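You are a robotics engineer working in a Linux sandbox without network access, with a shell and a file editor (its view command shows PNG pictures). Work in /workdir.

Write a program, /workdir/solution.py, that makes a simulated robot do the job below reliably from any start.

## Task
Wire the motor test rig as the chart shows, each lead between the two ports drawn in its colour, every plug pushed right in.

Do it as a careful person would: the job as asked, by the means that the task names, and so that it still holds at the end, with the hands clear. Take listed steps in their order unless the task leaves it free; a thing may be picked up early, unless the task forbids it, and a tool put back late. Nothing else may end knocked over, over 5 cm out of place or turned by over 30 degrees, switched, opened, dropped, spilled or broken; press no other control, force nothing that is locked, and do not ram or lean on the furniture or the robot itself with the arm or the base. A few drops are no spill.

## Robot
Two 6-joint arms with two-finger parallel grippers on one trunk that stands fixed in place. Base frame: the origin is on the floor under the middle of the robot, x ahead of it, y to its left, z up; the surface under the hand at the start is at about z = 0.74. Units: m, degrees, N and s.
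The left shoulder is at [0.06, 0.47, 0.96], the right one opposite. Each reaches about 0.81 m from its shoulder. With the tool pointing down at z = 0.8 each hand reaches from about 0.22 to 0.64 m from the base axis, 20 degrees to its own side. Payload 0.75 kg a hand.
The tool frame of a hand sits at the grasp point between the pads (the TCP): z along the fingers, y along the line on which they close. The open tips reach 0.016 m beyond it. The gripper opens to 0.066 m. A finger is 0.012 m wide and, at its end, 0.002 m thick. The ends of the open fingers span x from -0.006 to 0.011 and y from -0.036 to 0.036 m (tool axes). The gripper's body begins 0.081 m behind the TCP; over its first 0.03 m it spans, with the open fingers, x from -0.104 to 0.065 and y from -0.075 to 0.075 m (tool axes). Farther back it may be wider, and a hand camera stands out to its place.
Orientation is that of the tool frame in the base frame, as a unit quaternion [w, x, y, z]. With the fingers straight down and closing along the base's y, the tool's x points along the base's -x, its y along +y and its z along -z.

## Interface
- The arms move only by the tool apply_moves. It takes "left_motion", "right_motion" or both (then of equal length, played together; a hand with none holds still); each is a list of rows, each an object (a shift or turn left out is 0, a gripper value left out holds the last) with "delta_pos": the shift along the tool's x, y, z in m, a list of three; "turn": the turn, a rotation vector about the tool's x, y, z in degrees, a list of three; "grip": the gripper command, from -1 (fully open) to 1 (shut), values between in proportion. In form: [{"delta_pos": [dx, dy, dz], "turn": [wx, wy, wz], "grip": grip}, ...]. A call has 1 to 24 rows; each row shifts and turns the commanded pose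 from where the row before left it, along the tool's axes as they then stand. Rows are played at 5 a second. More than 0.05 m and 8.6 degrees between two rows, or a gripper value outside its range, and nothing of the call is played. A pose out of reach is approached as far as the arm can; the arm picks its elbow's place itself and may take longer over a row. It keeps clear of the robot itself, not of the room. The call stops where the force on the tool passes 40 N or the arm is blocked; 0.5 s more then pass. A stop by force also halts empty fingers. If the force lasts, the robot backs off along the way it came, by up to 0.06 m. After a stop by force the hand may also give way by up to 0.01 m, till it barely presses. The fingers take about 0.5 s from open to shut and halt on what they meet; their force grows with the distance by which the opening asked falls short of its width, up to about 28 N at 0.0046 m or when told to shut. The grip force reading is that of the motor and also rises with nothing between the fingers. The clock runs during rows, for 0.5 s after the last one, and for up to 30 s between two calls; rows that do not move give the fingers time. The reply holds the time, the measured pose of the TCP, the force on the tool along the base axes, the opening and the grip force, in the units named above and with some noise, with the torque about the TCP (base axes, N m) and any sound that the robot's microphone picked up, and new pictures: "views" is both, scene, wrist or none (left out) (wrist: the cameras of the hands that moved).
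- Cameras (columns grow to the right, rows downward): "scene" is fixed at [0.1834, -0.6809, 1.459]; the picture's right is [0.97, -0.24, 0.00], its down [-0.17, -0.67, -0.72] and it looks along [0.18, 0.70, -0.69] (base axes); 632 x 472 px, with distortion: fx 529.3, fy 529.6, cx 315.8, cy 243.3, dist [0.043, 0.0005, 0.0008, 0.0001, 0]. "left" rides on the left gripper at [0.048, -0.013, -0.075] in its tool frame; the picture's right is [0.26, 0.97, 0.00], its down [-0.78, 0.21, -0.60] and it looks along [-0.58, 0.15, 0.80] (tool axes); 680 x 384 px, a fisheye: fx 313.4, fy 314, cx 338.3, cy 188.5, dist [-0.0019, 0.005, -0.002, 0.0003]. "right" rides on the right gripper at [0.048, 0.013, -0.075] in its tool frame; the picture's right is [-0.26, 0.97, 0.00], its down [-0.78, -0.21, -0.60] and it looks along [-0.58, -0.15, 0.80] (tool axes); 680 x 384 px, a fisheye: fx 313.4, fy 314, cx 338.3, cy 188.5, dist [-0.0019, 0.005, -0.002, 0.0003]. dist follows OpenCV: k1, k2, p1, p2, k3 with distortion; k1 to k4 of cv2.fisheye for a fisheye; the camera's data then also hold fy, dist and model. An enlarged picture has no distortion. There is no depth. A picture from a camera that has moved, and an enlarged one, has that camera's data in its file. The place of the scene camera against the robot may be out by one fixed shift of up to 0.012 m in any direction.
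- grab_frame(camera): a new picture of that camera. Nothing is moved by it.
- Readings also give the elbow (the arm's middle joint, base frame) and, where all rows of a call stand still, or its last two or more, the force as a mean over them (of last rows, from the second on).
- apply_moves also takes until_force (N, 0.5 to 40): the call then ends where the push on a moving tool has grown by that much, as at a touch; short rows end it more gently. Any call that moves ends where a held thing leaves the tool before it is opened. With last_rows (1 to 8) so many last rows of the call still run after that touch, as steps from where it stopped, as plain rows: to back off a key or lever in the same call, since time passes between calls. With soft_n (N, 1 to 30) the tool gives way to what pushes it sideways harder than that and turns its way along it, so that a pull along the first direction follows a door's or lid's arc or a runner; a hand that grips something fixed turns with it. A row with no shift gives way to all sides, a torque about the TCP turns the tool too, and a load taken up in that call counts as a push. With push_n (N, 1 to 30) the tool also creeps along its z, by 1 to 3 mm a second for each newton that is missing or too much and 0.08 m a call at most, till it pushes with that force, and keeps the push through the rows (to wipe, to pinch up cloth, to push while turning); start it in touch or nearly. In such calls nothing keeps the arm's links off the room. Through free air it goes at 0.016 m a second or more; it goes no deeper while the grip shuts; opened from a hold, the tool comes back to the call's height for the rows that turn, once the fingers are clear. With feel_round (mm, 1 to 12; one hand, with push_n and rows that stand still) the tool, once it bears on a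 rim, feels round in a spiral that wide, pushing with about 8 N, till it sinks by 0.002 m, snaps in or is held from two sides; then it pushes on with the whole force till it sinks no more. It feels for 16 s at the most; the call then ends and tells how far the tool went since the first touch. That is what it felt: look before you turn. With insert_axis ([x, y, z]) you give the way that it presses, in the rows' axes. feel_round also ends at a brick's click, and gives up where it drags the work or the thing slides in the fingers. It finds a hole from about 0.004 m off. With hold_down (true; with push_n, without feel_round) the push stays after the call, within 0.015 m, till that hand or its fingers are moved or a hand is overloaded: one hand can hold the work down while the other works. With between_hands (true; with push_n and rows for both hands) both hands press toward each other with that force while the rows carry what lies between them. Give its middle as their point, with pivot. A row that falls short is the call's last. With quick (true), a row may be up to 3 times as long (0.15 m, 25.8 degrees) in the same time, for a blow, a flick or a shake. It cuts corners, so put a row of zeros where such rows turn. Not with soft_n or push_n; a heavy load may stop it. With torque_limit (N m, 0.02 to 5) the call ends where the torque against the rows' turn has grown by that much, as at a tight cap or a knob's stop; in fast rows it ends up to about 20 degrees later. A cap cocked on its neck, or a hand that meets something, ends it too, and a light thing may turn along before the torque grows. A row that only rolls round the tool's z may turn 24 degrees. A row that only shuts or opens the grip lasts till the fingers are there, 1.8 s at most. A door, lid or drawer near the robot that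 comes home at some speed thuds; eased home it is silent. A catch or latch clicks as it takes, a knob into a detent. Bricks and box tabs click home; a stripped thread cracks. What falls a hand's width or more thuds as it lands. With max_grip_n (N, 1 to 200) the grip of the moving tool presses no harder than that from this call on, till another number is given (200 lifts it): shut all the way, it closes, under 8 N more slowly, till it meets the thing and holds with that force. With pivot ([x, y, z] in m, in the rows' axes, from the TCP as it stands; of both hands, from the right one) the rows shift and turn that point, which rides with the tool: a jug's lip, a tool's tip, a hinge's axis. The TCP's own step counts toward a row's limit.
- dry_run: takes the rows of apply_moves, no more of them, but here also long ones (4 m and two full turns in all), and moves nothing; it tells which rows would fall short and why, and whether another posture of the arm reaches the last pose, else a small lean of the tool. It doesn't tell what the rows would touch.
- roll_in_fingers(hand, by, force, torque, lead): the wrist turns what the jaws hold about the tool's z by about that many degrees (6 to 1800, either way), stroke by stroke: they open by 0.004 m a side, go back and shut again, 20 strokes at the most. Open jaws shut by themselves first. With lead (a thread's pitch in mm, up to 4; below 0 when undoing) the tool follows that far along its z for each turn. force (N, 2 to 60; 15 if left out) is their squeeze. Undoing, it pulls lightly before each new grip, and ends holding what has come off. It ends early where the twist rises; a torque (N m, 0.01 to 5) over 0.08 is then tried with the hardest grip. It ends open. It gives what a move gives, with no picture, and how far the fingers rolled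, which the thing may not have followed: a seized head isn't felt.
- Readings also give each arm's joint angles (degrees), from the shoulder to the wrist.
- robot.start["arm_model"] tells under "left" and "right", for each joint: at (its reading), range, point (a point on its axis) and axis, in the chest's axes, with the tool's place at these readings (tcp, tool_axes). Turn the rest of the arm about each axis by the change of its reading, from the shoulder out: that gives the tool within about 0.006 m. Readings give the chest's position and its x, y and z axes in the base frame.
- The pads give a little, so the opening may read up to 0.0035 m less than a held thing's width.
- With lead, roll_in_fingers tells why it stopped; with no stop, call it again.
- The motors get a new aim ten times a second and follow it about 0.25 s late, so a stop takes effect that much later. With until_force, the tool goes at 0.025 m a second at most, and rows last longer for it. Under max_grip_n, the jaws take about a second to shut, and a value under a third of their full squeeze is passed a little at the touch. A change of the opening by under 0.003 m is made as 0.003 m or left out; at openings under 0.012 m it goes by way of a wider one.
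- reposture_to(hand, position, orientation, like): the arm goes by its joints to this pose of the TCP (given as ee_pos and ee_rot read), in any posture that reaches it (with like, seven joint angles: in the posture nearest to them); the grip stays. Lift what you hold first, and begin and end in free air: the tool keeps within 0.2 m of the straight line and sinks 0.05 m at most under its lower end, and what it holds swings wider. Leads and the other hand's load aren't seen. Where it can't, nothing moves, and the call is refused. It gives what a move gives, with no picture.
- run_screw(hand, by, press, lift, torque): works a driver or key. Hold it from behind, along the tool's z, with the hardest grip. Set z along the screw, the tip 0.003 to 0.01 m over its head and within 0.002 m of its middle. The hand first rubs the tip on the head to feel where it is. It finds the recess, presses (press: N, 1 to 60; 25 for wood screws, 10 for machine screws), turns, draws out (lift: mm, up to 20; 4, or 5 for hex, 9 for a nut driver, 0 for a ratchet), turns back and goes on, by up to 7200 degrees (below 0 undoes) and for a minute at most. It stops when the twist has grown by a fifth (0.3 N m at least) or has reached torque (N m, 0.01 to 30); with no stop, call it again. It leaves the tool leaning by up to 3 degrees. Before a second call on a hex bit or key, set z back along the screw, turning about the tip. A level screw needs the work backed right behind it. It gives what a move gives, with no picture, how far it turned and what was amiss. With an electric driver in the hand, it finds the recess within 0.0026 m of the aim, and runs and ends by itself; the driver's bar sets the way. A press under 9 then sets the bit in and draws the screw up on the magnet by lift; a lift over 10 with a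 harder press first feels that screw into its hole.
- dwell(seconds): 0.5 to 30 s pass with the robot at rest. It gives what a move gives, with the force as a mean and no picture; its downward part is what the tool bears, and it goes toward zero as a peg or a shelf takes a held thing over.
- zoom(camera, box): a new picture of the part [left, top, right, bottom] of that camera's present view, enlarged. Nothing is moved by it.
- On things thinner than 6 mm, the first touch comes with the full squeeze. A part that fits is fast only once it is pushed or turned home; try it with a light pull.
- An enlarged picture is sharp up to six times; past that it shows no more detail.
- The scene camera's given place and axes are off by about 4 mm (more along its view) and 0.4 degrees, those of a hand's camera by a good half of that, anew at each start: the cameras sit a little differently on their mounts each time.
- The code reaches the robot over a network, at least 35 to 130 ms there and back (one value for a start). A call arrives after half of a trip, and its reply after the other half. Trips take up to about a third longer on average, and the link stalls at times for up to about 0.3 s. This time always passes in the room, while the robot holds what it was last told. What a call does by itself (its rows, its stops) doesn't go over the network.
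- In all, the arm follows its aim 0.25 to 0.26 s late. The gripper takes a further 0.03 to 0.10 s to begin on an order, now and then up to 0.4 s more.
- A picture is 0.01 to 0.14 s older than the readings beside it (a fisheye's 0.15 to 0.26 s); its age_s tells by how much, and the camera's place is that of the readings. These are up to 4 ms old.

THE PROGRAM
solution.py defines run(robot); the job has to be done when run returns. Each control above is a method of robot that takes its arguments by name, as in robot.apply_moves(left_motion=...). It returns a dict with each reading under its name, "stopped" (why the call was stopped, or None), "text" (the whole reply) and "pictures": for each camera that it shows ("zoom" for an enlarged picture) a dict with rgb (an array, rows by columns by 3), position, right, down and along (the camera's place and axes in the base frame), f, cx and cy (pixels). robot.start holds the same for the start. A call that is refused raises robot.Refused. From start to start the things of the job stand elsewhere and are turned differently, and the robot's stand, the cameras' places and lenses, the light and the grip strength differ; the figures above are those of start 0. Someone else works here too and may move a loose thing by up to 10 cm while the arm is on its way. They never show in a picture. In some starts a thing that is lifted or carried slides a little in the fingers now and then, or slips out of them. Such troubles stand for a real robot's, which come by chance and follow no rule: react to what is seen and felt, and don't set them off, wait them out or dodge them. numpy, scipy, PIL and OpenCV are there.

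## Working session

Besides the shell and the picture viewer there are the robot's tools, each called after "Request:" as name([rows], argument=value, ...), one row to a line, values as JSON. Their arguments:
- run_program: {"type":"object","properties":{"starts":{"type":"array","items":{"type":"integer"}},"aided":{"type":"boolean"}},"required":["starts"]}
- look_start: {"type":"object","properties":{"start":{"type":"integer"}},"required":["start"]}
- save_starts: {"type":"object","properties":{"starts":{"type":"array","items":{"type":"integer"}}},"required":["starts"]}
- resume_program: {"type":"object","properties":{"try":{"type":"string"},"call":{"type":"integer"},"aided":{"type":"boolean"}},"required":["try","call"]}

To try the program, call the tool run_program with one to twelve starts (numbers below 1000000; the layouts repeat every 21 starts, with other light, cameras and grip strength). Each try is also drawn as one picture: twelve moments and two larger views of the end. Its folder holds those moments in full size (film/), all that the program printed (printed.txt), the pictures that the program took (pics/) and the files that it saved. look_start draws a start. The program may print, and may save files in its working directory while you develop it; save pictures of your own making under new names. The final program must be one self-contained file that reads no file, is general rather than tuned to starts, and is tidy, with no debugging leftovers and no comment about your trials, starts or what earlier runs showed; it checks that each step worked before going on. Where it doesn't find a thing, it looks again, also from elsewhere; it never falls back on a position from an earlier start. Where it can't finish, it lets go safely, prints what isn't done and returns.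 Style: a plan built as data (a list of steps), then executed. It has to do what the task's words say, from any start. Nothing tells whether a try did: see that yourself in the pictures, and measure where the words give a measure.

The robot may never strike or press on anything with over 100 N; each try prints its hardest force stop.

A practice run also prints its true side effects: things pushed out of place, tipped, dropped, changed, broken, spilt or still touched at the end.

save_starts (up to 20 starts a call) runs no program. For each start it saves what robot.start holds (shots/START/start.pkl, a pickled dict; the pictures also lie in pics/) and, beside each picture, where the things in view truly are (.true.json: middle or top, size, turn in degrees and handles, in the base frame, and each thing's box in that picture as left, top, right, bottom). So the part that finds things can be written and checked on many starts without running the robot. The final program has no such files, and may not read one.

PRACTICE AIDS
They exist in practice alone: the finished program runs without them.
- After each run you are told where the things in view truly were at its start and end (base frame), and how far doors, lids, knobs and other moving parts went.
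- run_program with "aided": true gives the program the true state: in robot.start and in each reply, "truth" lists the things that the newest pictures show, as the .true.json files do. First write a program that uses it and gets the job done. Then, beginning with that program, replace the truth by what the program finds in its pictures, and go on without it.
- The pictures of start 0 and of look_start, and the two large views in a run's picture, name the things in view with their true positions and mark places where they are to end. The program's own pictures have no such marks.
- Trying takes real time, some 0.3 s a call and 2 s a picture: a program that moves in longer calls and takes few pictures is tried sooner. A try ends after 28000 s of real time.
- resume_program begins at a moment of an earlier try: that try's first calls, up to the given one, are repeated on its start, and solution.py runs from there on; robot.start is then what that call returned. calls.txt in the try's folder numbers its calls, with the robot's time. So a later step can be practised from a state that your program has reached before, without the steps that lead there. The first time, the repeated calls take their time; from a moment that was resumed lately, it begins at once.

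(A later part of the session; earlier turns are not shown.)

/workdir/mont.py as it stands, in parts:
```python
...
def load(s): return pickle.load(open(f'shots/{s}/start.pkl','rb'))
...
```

View /workdir/v/m0.png

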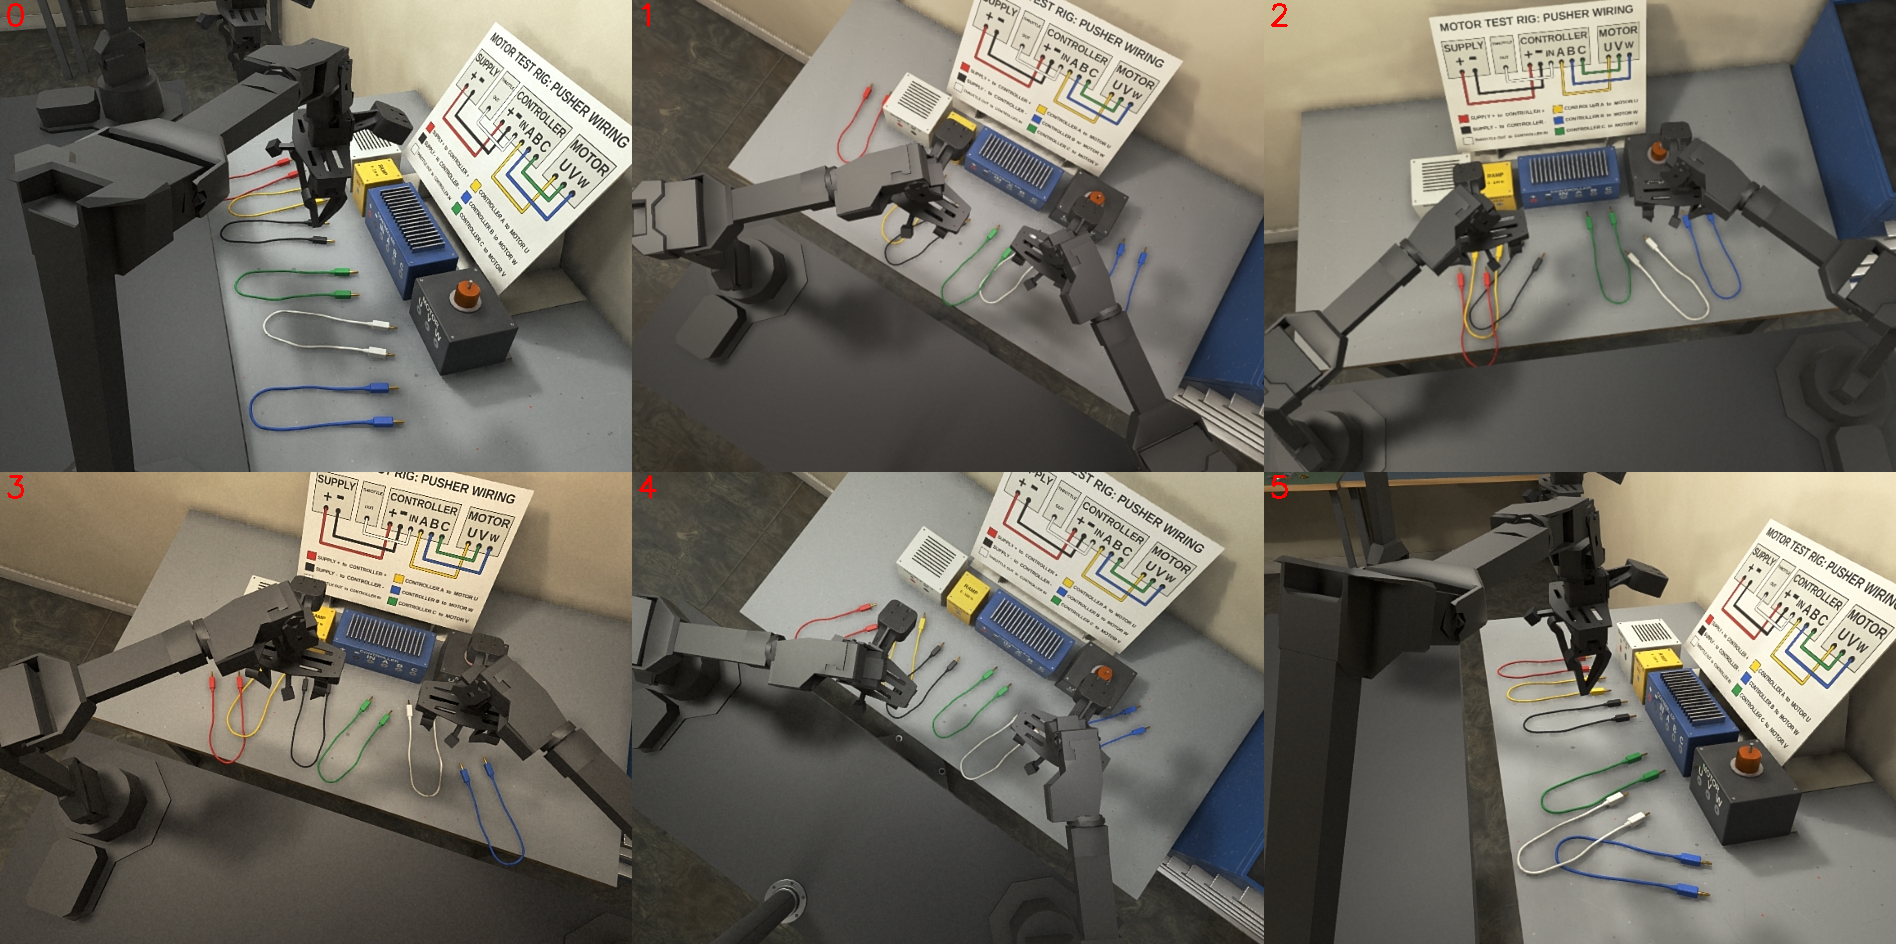

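View /workdir/v/m6.png

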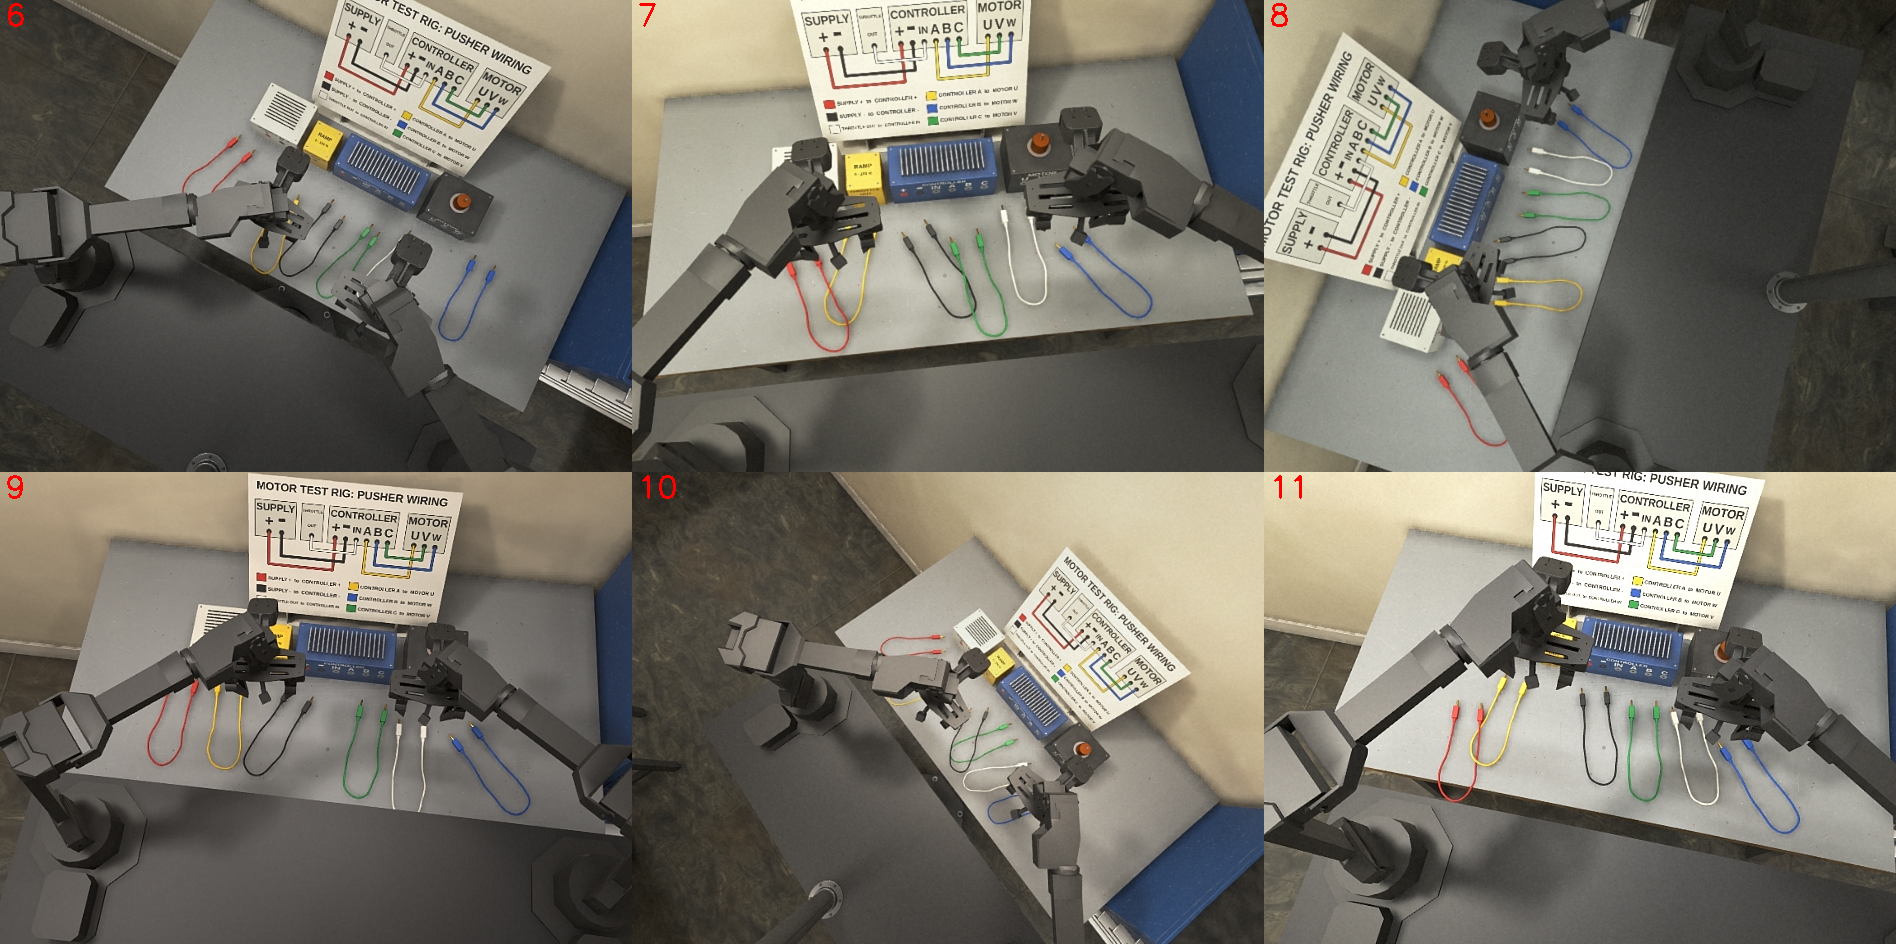

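View /workdir/v/m12.png

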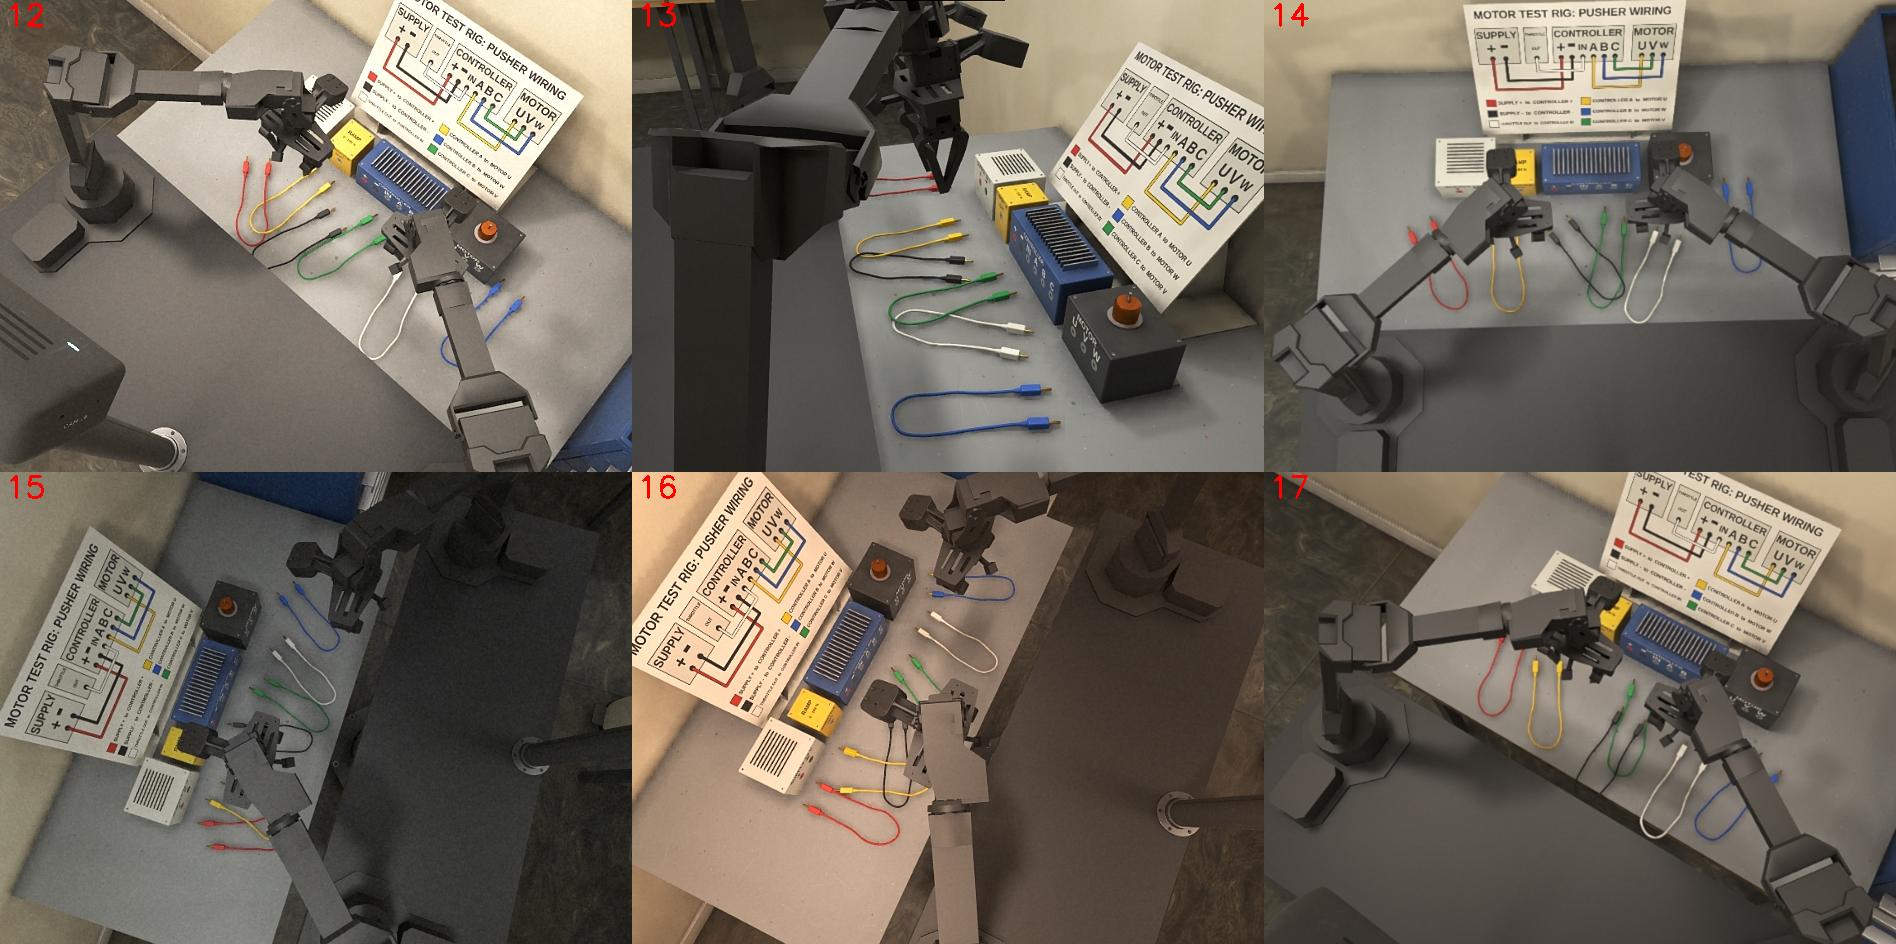

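```bash
cd /workdir; cat > t.py <<'E'
import json,glob
for s in range(20):
    th={}
    for f in glob.glob(f'shots/{s}/pics/*.true.json'):
        for t in json.load(open(f))['things']:
            th[(t['name'],tuple(t['centre']))]=t
    print(s,' | '.join(f"{k[0][:3]} {k[1][0]:.2f},{k[1][1]:.2f},{(k[1][2]-.74)*1000:.0f},{t['yaw']+90:.0f}" for k,t in sorted(th.items(),key=lambda a:-a[0][1][1]) if 'plug' in k[0]), set(k[0] for k in th if 'plug' not in k[0] and 'lead' not in k[0]))
E
python3 t.py
cat > solution.py <<'E'
import numpy as np, pickle, cv2, os
from scipy.spatial.transform import Rotation as Rot
def q2R(q): return Rot.from_quat([q[1],q[2],q[3],q[0]]).as_matrix()
def toolR(yaw,pitch):
    return Rot.from_euler('z',yaw,degrees=True).as_matrix()@Rot.from_euler('y',-pitch,degrees=True).as_matrix()@np.diag([-1.,1,-1])
def run(robot):
    st=robot.start
    print(os.getcwd(), os.listdir('.'))
    print(st.get('truth'))
    cmd={h:(np.array(st[h+'_ee_pos']),q2R(st[h+'_ee_rot'])) for h in('left','right')}
    def go(h,p,R,grip=None,**k):
        p0,R0=cmd[h]; p=np.array(p)
        rv=Rot.from_matrix(R0.T@R).as_rotvec()
        n=int(max(1,np.ceil(np.linalg.norm(p-p0)/0.03),np.ceil(np.degrees(np.linalg.norm(rv))/6)))
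        rows=[]
        for i in range(n):
            Ri=R0@Rot.from_rotvec(rv*i/n).as_matrix()
            rows.append({'delta_pos':list(Ri.T@(p-p0)/n),'turn':list(np.degrees(rv)/n)})
            if grip is not None: rows[-1]['grip']=grip
        rows+=[{},{}]
        r=robot.apply_moves(**{h+'_motion':rows},**k)
        cmd[h]=(p,R)
        print(h,p,'err',np.round((np.array(r[h+'_ee_pos'])-p)*1000,1),np.round(np.degrees(Rot.from_matrix(q2R(r[h+'_ee_rot'])@R.T).as_rotvec()),2),r[h+'_contact_force'],r['stopped'],r['time'],r[h+'_joint angles'])
        return r
    r=go('left',[.30,.30,1.0],toolR(0,0))
    print(r['text'])
    r=go('right',[.36,-.1,.92],toolR(0,30),views='both')
    print(r['text']); print(r.get('truth'))
    r=robot.zoom(camera='right',box=[200,100,480,260]); print(r['text'],{k:v for k,v in r['pictures']['zoom'].items() if k!='rgb'},r['pictures']['zoom']['rgb'].shape)
    r=robot.zoom(camera='scene',box=[390,10,632,300])
    r=go('right',[.42,-.0,.80],toolR(0,30),views='wrist')
    print(r.get('truth'))
    r=robot.zoom(camera='right',box=[200,100,480,260])
    r=go('right',[.42,-.15,.80],toolR(0,30),views='wrist')
    r=go('right',[.42,-.15,.80],toolR(0,0),views='wrist',grip=0.5)
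    r=go('right',[.35,-.3,.95],toolR(0,0))
    r=go('left',[.42,.2,.80],toolR(0,30),views='wrist')
    r=go('left',[.42,.1,.80],toolR(0,30),views='wrist')
    r=go('left',[.38,.162,.78],toolR(0,30),views='wrist')
    r=robot.zoom(camera='left',box=[200,20,480,260])
    r=go('left',[.30,.30,1.0],toolR(0,0),views='scene')
    open('hello.txt','w').write('x')
E
```

```text
0 red 0.37,0.32,6,16 | red 0.39,0.27,6,15 | yel 0.43,0.21,6,0 | yel 0.41,0.16,6,1 | bla 0.39,0.10,6,-17 | bla 0.39,0.04,6,-22 | whi 0.43,-0.18,6,-25 | whi 0.41,-0.23,6,-25 | blu 0.39,-0.29,6,-13 | blu 0.38,-0.34,6,-13 set()
1 red 0.59,0.55,6,7 | red 0.59,0.49,6,7 | yel 0.48,0.31,6,-2 | yel 0.47,0.26,6,-1 | bla 0.43,0.21,6,-27 | bla 0.41,0.16,6,-29 | whi 0.48,-0.01,6,-16 | whi 0.47,-0.06,6,-21 | blu 0.56,-0.20,6,8 | blu 0.57,-0.25,6,8 set()
2 red 0.39,0.23,6,2 | yel 0.45,0.19,6,-9 | red 0.39,0.17,7,2 | yel 0.45,0.14,6,-13 | bla 0.45,0.09,6,-37 | bla 0.41,0.06,6,-36 | whi 0.39,-0.14,6,34 | whi 0.42,-0.19,6,34 | blu 0.47,-0.28,6,11 | blu 0.48,-0.33,6,11 set()
3 red 0.39,0.43,6,24 | red 0.41,0.37,6,25 | yel 0.46,0.32,6,-21 | yel 0.49,0.26,6,-15 | bla 0.46,0.22,6,10 | bla 0.47,0.17,6,10 | whi 0.47,-0.03,6,17 | whi 0.48,-0.08,6,17 | blu 0.36,-0.17,6,33 | blu 0.39,-0.22,6,33 set()
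4 red 0.42,0.28,6,-36 | red 0.39,0.23,6,-36 | yel 0.45,0.20,6,22 | yel 0.47,0.14,6,22 | bla 0.44,0.07,6,-8 | bla 0.43,0.02,6,-8 | whi 0.42,-0.19,6,-17 | whi 0.41,-0.24,6,-17 | blu 0.59,-0.40,6,-34 | blu 0.56,-0.44,6,-34 set()
5 red 0.46,0.41,6,-4 | red 0.45,0.35,6,-4 | yel 0.47,0.31,6,-3 | yel 0.46,0.26,6,-3 | bla 0.48,0.21,6,2 | bla 0.49,0.15,6,2 | whi 0.41,-0.06,6,21 | whi 0.43,-0.11,6,22 | blu 0.48,-0.21,6,-26 | blu 0.46,-0.26,6,-26 set()
6 red 0.49,0.34,6,-19 | red 0.47,0.29,6,-19 | yel 0.41,0.18,6,9 | yel 0.42,0.13,6,9 | bla 0.45,0.05,6,-11 | bla 0.43,0.00,6,-9 | whi 0.48,-0.16,6,-15 | whi 0.46,-0.21,6,-15 | blu 0.50,-0.34,6,-1 | blu 0.49,-0.39,6,-1 set()
7 red 0.42,0.40,6,19 | red 0.43,0.35,6,19 | yel 0.49,0.28,6,-16 | yel 0.47,0.23,6,-16 | bla 0.45,0.16,6,25 | bla 0.47,0.11,6,25 | whi 0.49,-0.05,6,2 | whi 0.49,-0.10,6,2 | blu 0.39,-0.16,6,37 | blu 0.42,-0.20,6,37 set()
8 red 0.46,0.41,6,-34 | red 0.42,0.37,6,-34 | yel 0.39,0.22,6,15 | yel 0.41,0.16,6,15 | bla 0.41,0.12,6,29 | bla 0.43,0.07,6,29 | whi 0.42,-0.12,6,4 | whi 0.43,-0.17,6,5 | blu 0.40,-0.26,6,-22 | blu 0.38,-0.31,6,-22 set()
9 red 0.44,0.40,6,-6 | red 0.43,0.35,6,-6 | yel 0.44,0.30,6,4 | yel 0.44,0.25,6,4 | bla 0.44,0.14,6,-24 | bla 0.41,0.09,6,-24 | whi 0.38,-0.11,6,1 | whi 0.38,-0.17,6,1 | blu 0.36,-0.24,6,39 | blu 0.40,-0.28,6,39 set()
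10 red 0.50,0.44,6,-34 | red 0.47,0.40,6,-34 | yel 0.43,0.32,6,-24 | yel 0.41,0.27,6,-24 | bla 0.41,0.17,6,23 | bla 0.46,0.14,6,28 | whi 0.45,-0.07,6,-29 | whi 0.42,-0.11,6,-29 | blu 0.46,-0.16,6,-21 | blu 0.44,-0.21,6,-21 set()
11 red 0.39,0.47,6,7 | red 0.39,0.42,6,12 | yel 0.47,0.39,6,-8 | yel 0.47,0.34,6,-7 | bla 0.47,0.21,6,16 | bla 0.48,0.15,6,16 | whi 0.47,0.00,6,19 | whi 0.48,-0.05,6,19 | blu 0.41,-0.11,6,39 | blu 0.44,-0.15,6,39 set()
12 red 0.35,0.35,6,39 | red 0.38,0.30,6,36 | yel 0.44,0.22,6,-8 | yel 0.43,0.17,6,-8 | bla 0.38,0.13,6,-19 | bla 0.36,0.07,6,-19 | whi 0.38,-0.09,6,12 | whi 0.39,-0.14,6,12 | blu 0.50,-0.26,6,-3 | blu 0.50,-0.32,6,-3 set()
13 red 0.42,0.48,6,-8 | red 0.41,0.43,6,-8 | yel 0.40,0.29,6,5 | yel 0.40,0.24,6,5 | bla 0.39,0.16,6,-21 | bla 0.36,0.11,6,-23 | whi 0.43,-0.03,6,-30 | whi 0.40,-0.08,6,-30 | blu 0.41,-0.15,6,-11 | blu 0.40,-0.20,6,-11 set()
14 red 0.40,0.43,6,25 | red 0.42,0.38,6,25 | yel 0.41,0.25,6,3 | yel 0.42,0.19,6,3 | bla 0.39,0.11,6,37 | bla 0.42,0.07,6,38 | whi 0.38,-0.12,6,-24 | whi 0.36,-0.17,6,-24 | blu 0.49,-0.28,6,2 | blu 0.49,-0.34,6,2 set()
15 red 0.43,0.44,6,13 | red 0.47,0.39,6,18 | yel 0.47,0.34,6,-7 | yel 0.45,0.29,6,-13 | bla 0.48,0.19,6,14 | bla 0.49,0.14,6,14 | whi 0.46,-0.07,6,-29 | whi 0.43,-0.12,6,-31 | blu 0.49,-0.23,6,-35 | blu 0.46,-0.28,6,-35 set()
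16 red 0.49,0.32,6,0 | red 0.49,0.27,6,-1 | yel 0.45,0.26,6,25 | yel 0.48,0.17,8,6 | bla 0.42,0.06,6,-65 | bla 0.39,0.05,6,-61 | whi 0.46,-0.16,6,-9 | whi 0.45,-0.22,6,-9 | blu 0.47,-0.27,6,22 | blu 0.49,-0.32,6,22 set()
17 red 0.44,0.38,6,15 | red 0.45,0.33,6,15 | yel 0.41,0.27,6,30 | yel 0.44,0.23,6,30 | bla 0.40,0.05,6,0 | bla 0.40,-0.00,6,-1 | whi 0.40,-0.10,6,-1 | whi 0.40,-0.16,6,-1 | blu 0.46,-0.24,6,-15 | blu 0.45,-0.30,6,-15 set()
18 red 0.47,0.37,6,-31 | red 0.44,0.33,6,-31 | yel 0.48,0.23,6,-9 | yel 0.47,0.18,6,-9 | bla 0.47,0.10,6,8 | bla 0.48,0.04,6,8 | whi 0.41,-0.14,6,1 | blu 0.47,-0.16,6,-2 | whi 0.39,-0.20,6,1 | blu 0.47,-0.22,6,-1 set()
19 red 0.44,0.42,6,23 | red 0.46,0.38,6,23 | yel 0.48,0.27,6,-1 | yel 0.48,0.22,6,-1 | bla 0.41,0.12,6,0 | bla 0.41,0.07,6,0 | whi 0.41,-0.06,6,0 | whi 0.42,-0.13,6,0 | blu 0.34,-0.20,6,34 | blu 0.36,-0.24,6,34 set()
```

Request:
run_program(starts=[0], aided=true)

```text
start 0: the program ran to its end; ended at 23 s after 14 calls; force stops 0; side effects: none; picture: runs/003_start0/film.png
truly, at the start (base frame, m): red test lead middle [0.265, 0.265, 0.743]; red plug middle [0.374, 0.322, 0.746], turned -74.0 degrees; red plug middle [0.388, 0.27, 0.746], turned -75.0 degrees; black test lead middle [0.275, 0.103, 0.743]; black plug middle [0.391, 0.096, 0.746], turned -107.0 degrees; black plug middle [0.388, 0.043, 0.746], turned -112.0 degrees; white test lead middle [0.313, -0.156, 0.743]; white plug middle [0.432, -0.182, 0.746], turned -115.0 degrees; white plug middle [0.409, -0.231, 0.746], turned -115.0 degrees; yellow test lead middle [0.301, 0.19, 0.743]; yellow plug middle [0.43, 0.214, 0.746], turned -90.0 degrees; yellow plug middle [0.411, 0.162, 0.746], turned -89.0 degrees;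 blue test lead middle [0.269, -0.289, 0.743]; blue plug middle [0.392, -0.29, 0.746], turned -103.0 degrees; blue plug middle [0.38, -0.343, 0.746], turned -103.0 degrees; green test lead middle [0.283, -0.044, 0.743]
truly, at the end (base frame, m): red test lead middle [0.265, 0.265, 0.743]; red plug middle [0.374, 0.322, 0.746], turned -74.0 degrees; red plug middle [0.388, 0.27, 0.746], turned -75.0 degrees; black test lead middle [0.275, 0.103, 0.743]; black plug middle [0.391, 0.096, 0.746], turned -107.0 degrees; black plug middle [0.388, 0.043, 0.746], turned -112.0 degrees; white test lead middle [0.313, -0.156, 0.743]; white plug middle [0.432, -0.182, 0.746], turned -115.0 degrees; white plug middle [0.409, -0.231, 0.746], turned -115.0 degrees; yellow test lead middle [0.301, 0.19, 0.743]; yellow plug middle [0.43, 0.214, 0.746], turned -90.0 degrees; yellow plug middle [0.411, 0.162, 0.746], turned -89.0 degrees; blue test lead middle [0.269, -0.289, 0.743]; blue plug middle [0.392, -0.29, 0.746], turned -103.0 degrees; blue plug middle [0.38, -0.343, 0.746], turned -103.0 degrees; green test lead middle [0.283, -0.044, 0.743]
-0.156, 0.743], 'corners': [[0.384, -0.219, 0.746], [0.407, -0.17, 0.746], [0.26, -0.107, 0.742], [0.239, -0.142, 0.742]], 'top_z': 0.746}, {'name': 'white plug', 'centre': [0.432, -0.182, 0.746], 'size': [0.012, 0.012, 0.042], 'yaw': -115.0, 'tilt': 90, 'foot_top_z': [0.74, 0.752]}, {'name': 'white plug', 'centre': [0.409, -0.231, 0.746], 'size': [0.012, 0.012, 0.042], 'yaw': -115.0, 'tilt': 90, 'foot_top_z': [0.74, 0.752]}, {'name': 'yellow test lead', 'centre': [0.301, 0.19, 0.743], 'corners': [[0.382, 0.161, 0.746], [0.401, 0.214, 0.746], [0.237, 0.213, 0.742], [0.228, 0.172, 0.742]], 'top_z': 0.746}, {'name': 'yellow plug', 'centre':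 [0.43, 0.214, 0.746], 'size': [0.012, 0.012, 0.044], 'yaw': -90.0, 'tilt': 90, 'foot_top_z': [0.74, 0.752]}, {'name': 'yellow plug', 'centre': [0.411, 0.162, 0.746], 'size': [0.012, 0.012, 0.044], 'yaw': -89.0, 'tilt': 90, 'foot_top_z': [0.74, 0.752]}, {'name': 'blue test lead', 'centre': [0.269, -0.289, 0.743], 'corners': [[0.352, -0.336, 0.746], [0.364, -0.284, 0.746], [0.203, -0.254, 0.742], [0.195, -0.296, 0.742]], 'top_z': 0.746}, {'name': 'blue plug', 'centre': [0.392, -0.29, 0.746], 'size': [0.012, 0.012, 0.044], 'yaw': -103.0, 'tilt': 90, 'foot_top_z': [0.74, 0.752]}, {'name': 'blue plug', 'centre': [0.38, -0.343, 0.746], 'size': [0.012, 0.012, 0.044], 'yaw': -103.0, 'tilt': 90, 'foot_top_z': [0.74, 0.752]}, {'name': 'green test lead', 'centre': [0.283, -0.044, 0.743], 'corners': [[0.364, -0.093, 0.746], [0.378, -0.041, 0.746], [0.222, -0.005, 0.742], [0.207, -0.044, 0.742]], 'top_z': 0.746}]
right [ 0.42 -0.15  0.8 ] err [-2.3 -1.5 -9.6] [-1.14  0.93 -0.19] [5.4, 6.8, -3.7] None 8.9 [51.0, 31.9, 0.0, 104.9, -45.3, 33.3, 87.3]
right [ 0.42 -0.15  0.8 ] err [-0.6  0.6  4.5] [ 0.46 -0.34 -0.11] [-6.9, -5.1, 0.4] None 10.8 [41.7, 36.6, 0.0, 85.9, 0.2, 57.0, 41.6]
right [ 0.35 -0.3   0.95] err [ 1.   2.6 -4.9] [ 0.    0.34 -0.11] [5.9, 4.6, -0.8] None 13.4 [30.5, 0.5, 0.0, 111.9, 0.2, 67.9, 30.5]
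left [0.42 0.2  0.8 ] err [-0.5  1.7  3.6] [-0.28 -0.02  0.16] [-4.9, 4.0, 3.3] None 16.2 [45.8, 25.0, 0.0, 115.2, -51.0, 27.2, 89.6]
left [0.42 0.1  0.8 ] err [1.  0.6 4.5] [-0.39 -0.13  0.13] [-3.7, 6.9, 1.6] None 17.9 [54.7, 35.3, 0.0, 94.7, -40.5, 38.6, 84.6]
left [0.38  0.162 0.78 ] err [-2.4  1.  -8.3] [1.06 0.68 0.05] [3.6, -5.3, -5.2] None 19.5 [54.7, 30.5, 0.0, 113.3, -53.8, 30.3, 100.4]
left [0.3 0.3 1. ] err [-1.9 -0.1 -5.8] [ 0.23  0.8  -0.11] [0.2, -0.1, -3.7] None 22.6 [35.4, -10.5, 0.0, 114.3, 0.3, 77.0, 35.2]
```

```bash
cd /workdir; ls -R runs/003_start0; cut -c1-400 runs/003_start0/printed.txt; cat runs/003_start0/calls.txt | cut -c1-200
```

```text
runs/003_start0:
calls.txt
film
film.png
hello.txt
pics
printed.txt
solution.py

runs/003_start0/film:
00_0s.png
01_0s.png
02_5s.png
03_5s.png
04_11s.png
05_11s.png
06_16s.png
07_16s.png
08_23s.png
09_23s.png
10_23s.png
11_23s.png

runs/003_start0/pics:
000_left.json
000_left.png
000_right.json
000_right.png
000_scene.json
000_scene.png
002_right.json
002_right.png
002_scene.json
002_scene.png
003_zoom.json
003_zoom.png
004_zoom.json
004_zoom.png
005_right.json
005_right.png
006_zoom.json
006_zoom.png
007_right.json
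007_right.png
008_right.json
008_right.png
011_left.json
011_left.png
013_left.json
013_left.png
014_left.json
014_left.png
015_zoom.json
015_zoom.png
016_scene.json
016_scene.png
/workdir/runs/003_start0 ['.link', 'solution.py', 'printed.txt', 'pics']
[{'name': 'red test lead', 'centre': [0.265, 0.265, 0.743], 'corners': [[0.204, 0.226, 0.742], [0.361, 0.262, 0.746], [0.346, 0.314, 0.746], [0.195, 0.266, 0.742]], 'top_z': 0.746}, {'name': 'red plug', 'centre': [0.374, 0.322, 0.746], 'size': [0.012, 0.012, 0.044], 'yaw': -74.0, 'tilt': 90, 'foot_top_z': [0.74, 0.752]}, {'name': 'red plug', 'centre': [0.388, 0.27, 0.746], 'size': [0.012, 0.012, 0
left [0.3 0.3 1. ] err [ 1.1 -1.4 -2.7] [0.11 0.69 0.  ] [5.1, -4.3, 1.4] None 2.4 [35.1, -10.1, 0.0, 113.4, 0.4, 77.4, 35.0]
time: 2.4
left_ee_pos: [0.3011, 0.2986, 0.9973]
left_ee_rot: [-0.006, 0.0, 1.0, 0.001]
left_contact_force: [5.1, -4.3, 1.4]
left_mean force: [5.17, -4.32, 1.77]
left_wrist_torque: [0.14, 0.15, 0.0]
left_finger_gap: 0.0661
left_finger_force: 0.2
left_joint angles: [35.1, -10.1, 0.0, 113.4, 0.4, 77.4, 35.0]
left_elbow: [0.0651, 0.4659, 1.266]
right_ee_pos: [0.3269, -0.1367, 0.9953]
right_ee_rot: [-0.003, -0.001, 1.0, -0.004]
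right_contact_force: [-0.5, -0.5, 0.5]
right_mean force: [-0.13, -0.14, -0.22]
right_wrist_torque: [0.01, 0.06, -0.02]
right_finger_gap: 0.0661
right_finger_force: 0.0
right_joint angles: [51.4, 14.3, 0.0, 83.5, -0.1, 82.8, 51.2]
right_elbow: [0.142, -0.3672, 1.2361]
left joints allow a turn about the tool's z of: [210.0, -140.0]
chest position: [-0.0, -0.0001, 0.9598]
chest axes: [[1.0, 0.0, 0.0], [0.0, 1.0, 0.0], [0.0, 0.0, 1.0]]
right [ 0.36 -0.1   0.92] err [1.7 0.4 8.3] [ 0.59 -0.38 -0.43] [1.1, 0.9, 2.7] None 4.5 [61.5, 17.8, 0.0, 97.2, -33.1, 54.0, 79.3]
time: 4.5
left_ee_pos: [0.301, 0.2988, 0.9972]
left_ee_rot: [-0.006, 0.0, 1.0, 0.001]
left_contact_force: [4.4, -4.2, 1.0]
left_mean force: [5.26, -3.73, 1.3]
left_wrist_torque: [0.12, 0.16, 0.01]
left_finger_gap: 0.0661
left_finger_force: 0.1
left_joint angles: [35.1, -10.1, 0.0, 113.4, 0.4, 77.3, 35.0]
left_elbow: [0.0649, 0.4669, 1.266]
right_ee_pos: [0.3617, -0.0996, 0.9283]
right_ee_rot: [0.262, 0.005, 0.965, 0.004]
right_contact_force: [1.1, 0.9, 2.7]
right_mean force: [0.73, 1.08, 2.98]
right_wrist_torque: [-0.18, 0.09, -0.15]
right_finger_gap: 0.0661
right_finger_force: 0.1
right_joint angles: [61.5, 17.8, 0.0, 97.2, -33.1, 54.0, 79.3]
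right_elbow: [0.131, -0.34, 1.2272]
right joints allow a turn about the tool's z of: [90.0, -250.0]
chest position: [-0.0, -0.0001, 0.9598]
chest axes: [[1.0, 0.0, 0.0], [0.0, 1.0, 0.0], [0.0, 0.0, 1.0]]
[{'name': 'red test lead', 'centre': [0.265, 0.265, 0.743], 'corners': [[0.204, 0.226, 0.742], [0.361, 0.262, 0.746], [0.346, 0.314, 0.746], [0.195, 0.266, 0.742]], 'top_z': 0.746}, {'name': 'red plug', 'centre': [0.374, 0.322, 0.746], 'size': [0.012, 0.012, 0.044], 'yaw': -74.0, 'tilt': 90, 'foot_top_z': [0.74, 0.752]}, {'name': 'red plug', 'centre': [0.388, 0.27, 0.746], 'size': [0.012, 0.012, 0
2.20 times; it has an f, cx and cy of its own {'position': array([ 0.2816, -0.0873,  0.969 ]), 'right': array([0.2275, 0.9635, 0.1407]), 'down': array([ 0.3654, -0.2184,  0.9048]), 'along': array([ 0.9027, -0.1545, -0.4018]), 'f': 689.0, 'cx': 335.1, 'cy': 361.4, 'age_s': 0.239} (680, 680, 3)
right [ 0.42 -0.    0.8 ] err [-0.1 -0.4  3.7] [ 0.14 -0.27 -0.08] [-4.9, -10.4, 2.0] None 6.8 [61.1, 49.6, 0.0, 66.6, -33.4, 53.1, 79.1]
[{'name': 'red test lead', 'centre': [0.265, 0.265, 0.743], 'corners': [[0.204, 0.226, 0.742], [0.361, 0.262, 0.746], [0.346, 0.314, 0.746], [0.195, 0.266, 0.742]], 'top_z': 0.746}, {'name': 'red plug', 'centre': [0.374, 0.322, 0.746], 'size': [0.012, 0.012, 0.044], 'yaw': -74.0, 'tilt': 90, 'foot_top_z': [0.74, 0.752]}, {'name': 'red plug', 'centre': [0.388, 0.27, 0.746], 'size': [0.012, 0.012, 0
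right [ 0.42 -0.15  0.8 ] err [-2.3 -1.5 -9.6] [-1.14  0.93 -0.19] [5.4, 6.8, -3.7] None 8.9 [51.0, 31.9, 0.0, 104.9, -45.3, 33.3, 87.3]
right [ 0.42 -0.15  0.8 ] err [-0.6  0.6  4.5] [ 0.46 -0.34 -0.11] [-6.9, -5.1, 0.4] None 10.8 [41.7, 36.6, 0.0, 85.9, 0.2, 57.0, 41.6]
right [ 0.35 -0.3   0.95] err [ 1.   2.6 -4.9] [ 0.    0.34 -0.11] [5.9, 4.6, -0.8] None 13.4 [30.5, 0.5, 0.0, 111.9, 0.2, 67.9, 30.5]
left [0.42 0.2  0.8 ] err [-0.5  1.7  3.6] [-0.28 -0.02  0.16] [-4.9, 4.0, 3.3] None 16.2 [45.8, 25.0, 0.0, 115.2, -51.0, 27.2, 89.6]
left [0.42 0.1  0.8 ] err [1.  0.6 4.5] [-0.39 -0.13  0.13] [-3.7, 6.9, 1.6] None 17.9 [54.7, 35.3, 0.0, 94.7, -40.5, 38.6, 84.6]
left [0.38  0.162 0.78 ] err [-2.4  1.  -8.3] [1.06 0.68 0.05] [3.6, -5.3, -5.2] None 19.5 [54.7, 30.5, 0.0, 113.3, -53.8, 30.3, 100.4]
left [0.3 0.3 1. ] err [-1.9 -0.1 -5.8] [ 0.23  0.8  -0.11] [0.2, -0.1, -3.7] None 22.6 [35.4, -10.5, 0.0, 114.3, 0.3, 77.0, 35.2]
1 2.4 s apply_moves
2 4.5 s apply_moves
3 4.6 s zoom
4 4.7 s zoom
5 6.8 s apply_moves
6 6.9 s zoom
7 8.9 s apply_moves
8 10.8 s apply_moves
9 13.4 s apply_moves
10 16.2 s apply_moves
11 17.9 s apply_moves
12 19.5 s apply_moves
13 19.6 s zoom
14 22.6 s apply_moves
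```

View /workdir/runs/003_start0/film.png

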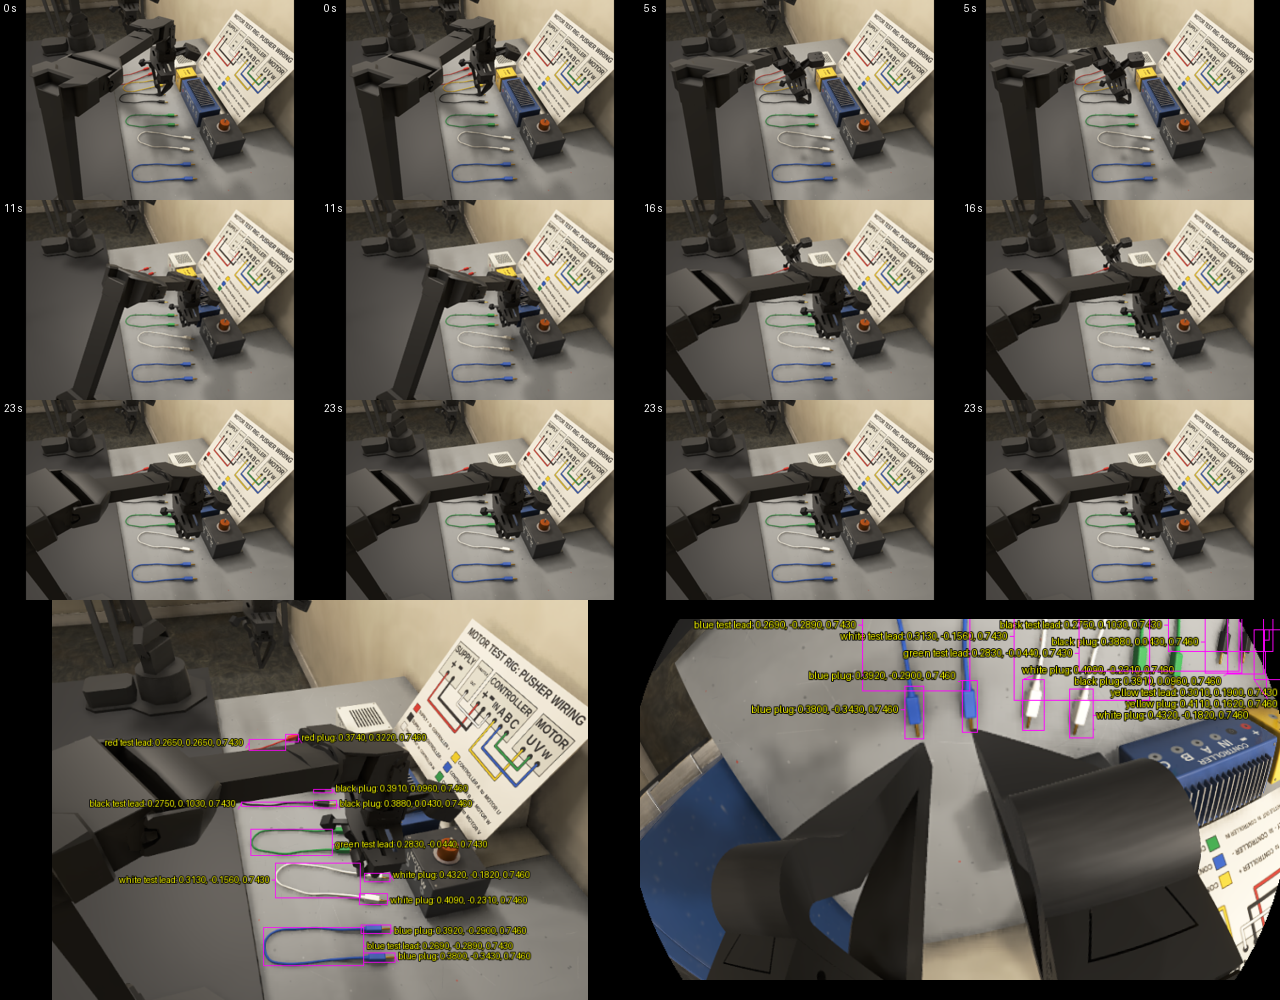

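```bash
cd /workdir; cat > mm.py <<'E'
import sys,cv2,numpy as np
# usage: mm.py out cols scale rot files...
out,cols,sc,rot=sys.argv[1],int(sys.argv[2]),float(sys.argv[3]),int(sys.argv[4])
ims=[]
for f in sys.argv[5:]:
    im=cv2.imread(f)
    if im is None: continue
    if rot and 'scene' not in f: im=im[::-1,::-1].copy()
    im=cv2.resize(im,None,fx=sc,fy=sc,interpolation=cv2.INTER_CUBIC if sc>1 else cv2.INTER_AREA)
    cv2.putText(im,f.split('/')[-1][:-4],(5,18),0,.55,(0,255,255),2)
    ims.append(im)
H=max(i.shape[0] for i in ims);W=max(i.shape[1] for i in ims)
rows=(len(ims)+cols-1)//cols
M=np.zeros((H*rows,W*cols,3),np.uint8)
for k,i in enumerate(ims): M[k//cols*H:k//cols*H+i.shape[0],k%cols*W:k%cols*W+i.shape[1]]=i
cv2.imwrite(out,M)
E
P=runs/003_start0/pics; python3 mm.py v/a.png 2 1.2 1 $P/002_right.png $P/005_right.png $P/007_right.png $P/008_right.png $P/011_left.png $P/013_left.png $P/014_left.png; python3 mm.py v/b.png 2 1 1 $P/003_zoom.png $P/004_zoom.png $P/006_zoom.png $P/015_zoom.png
```

```text
(no output)
```

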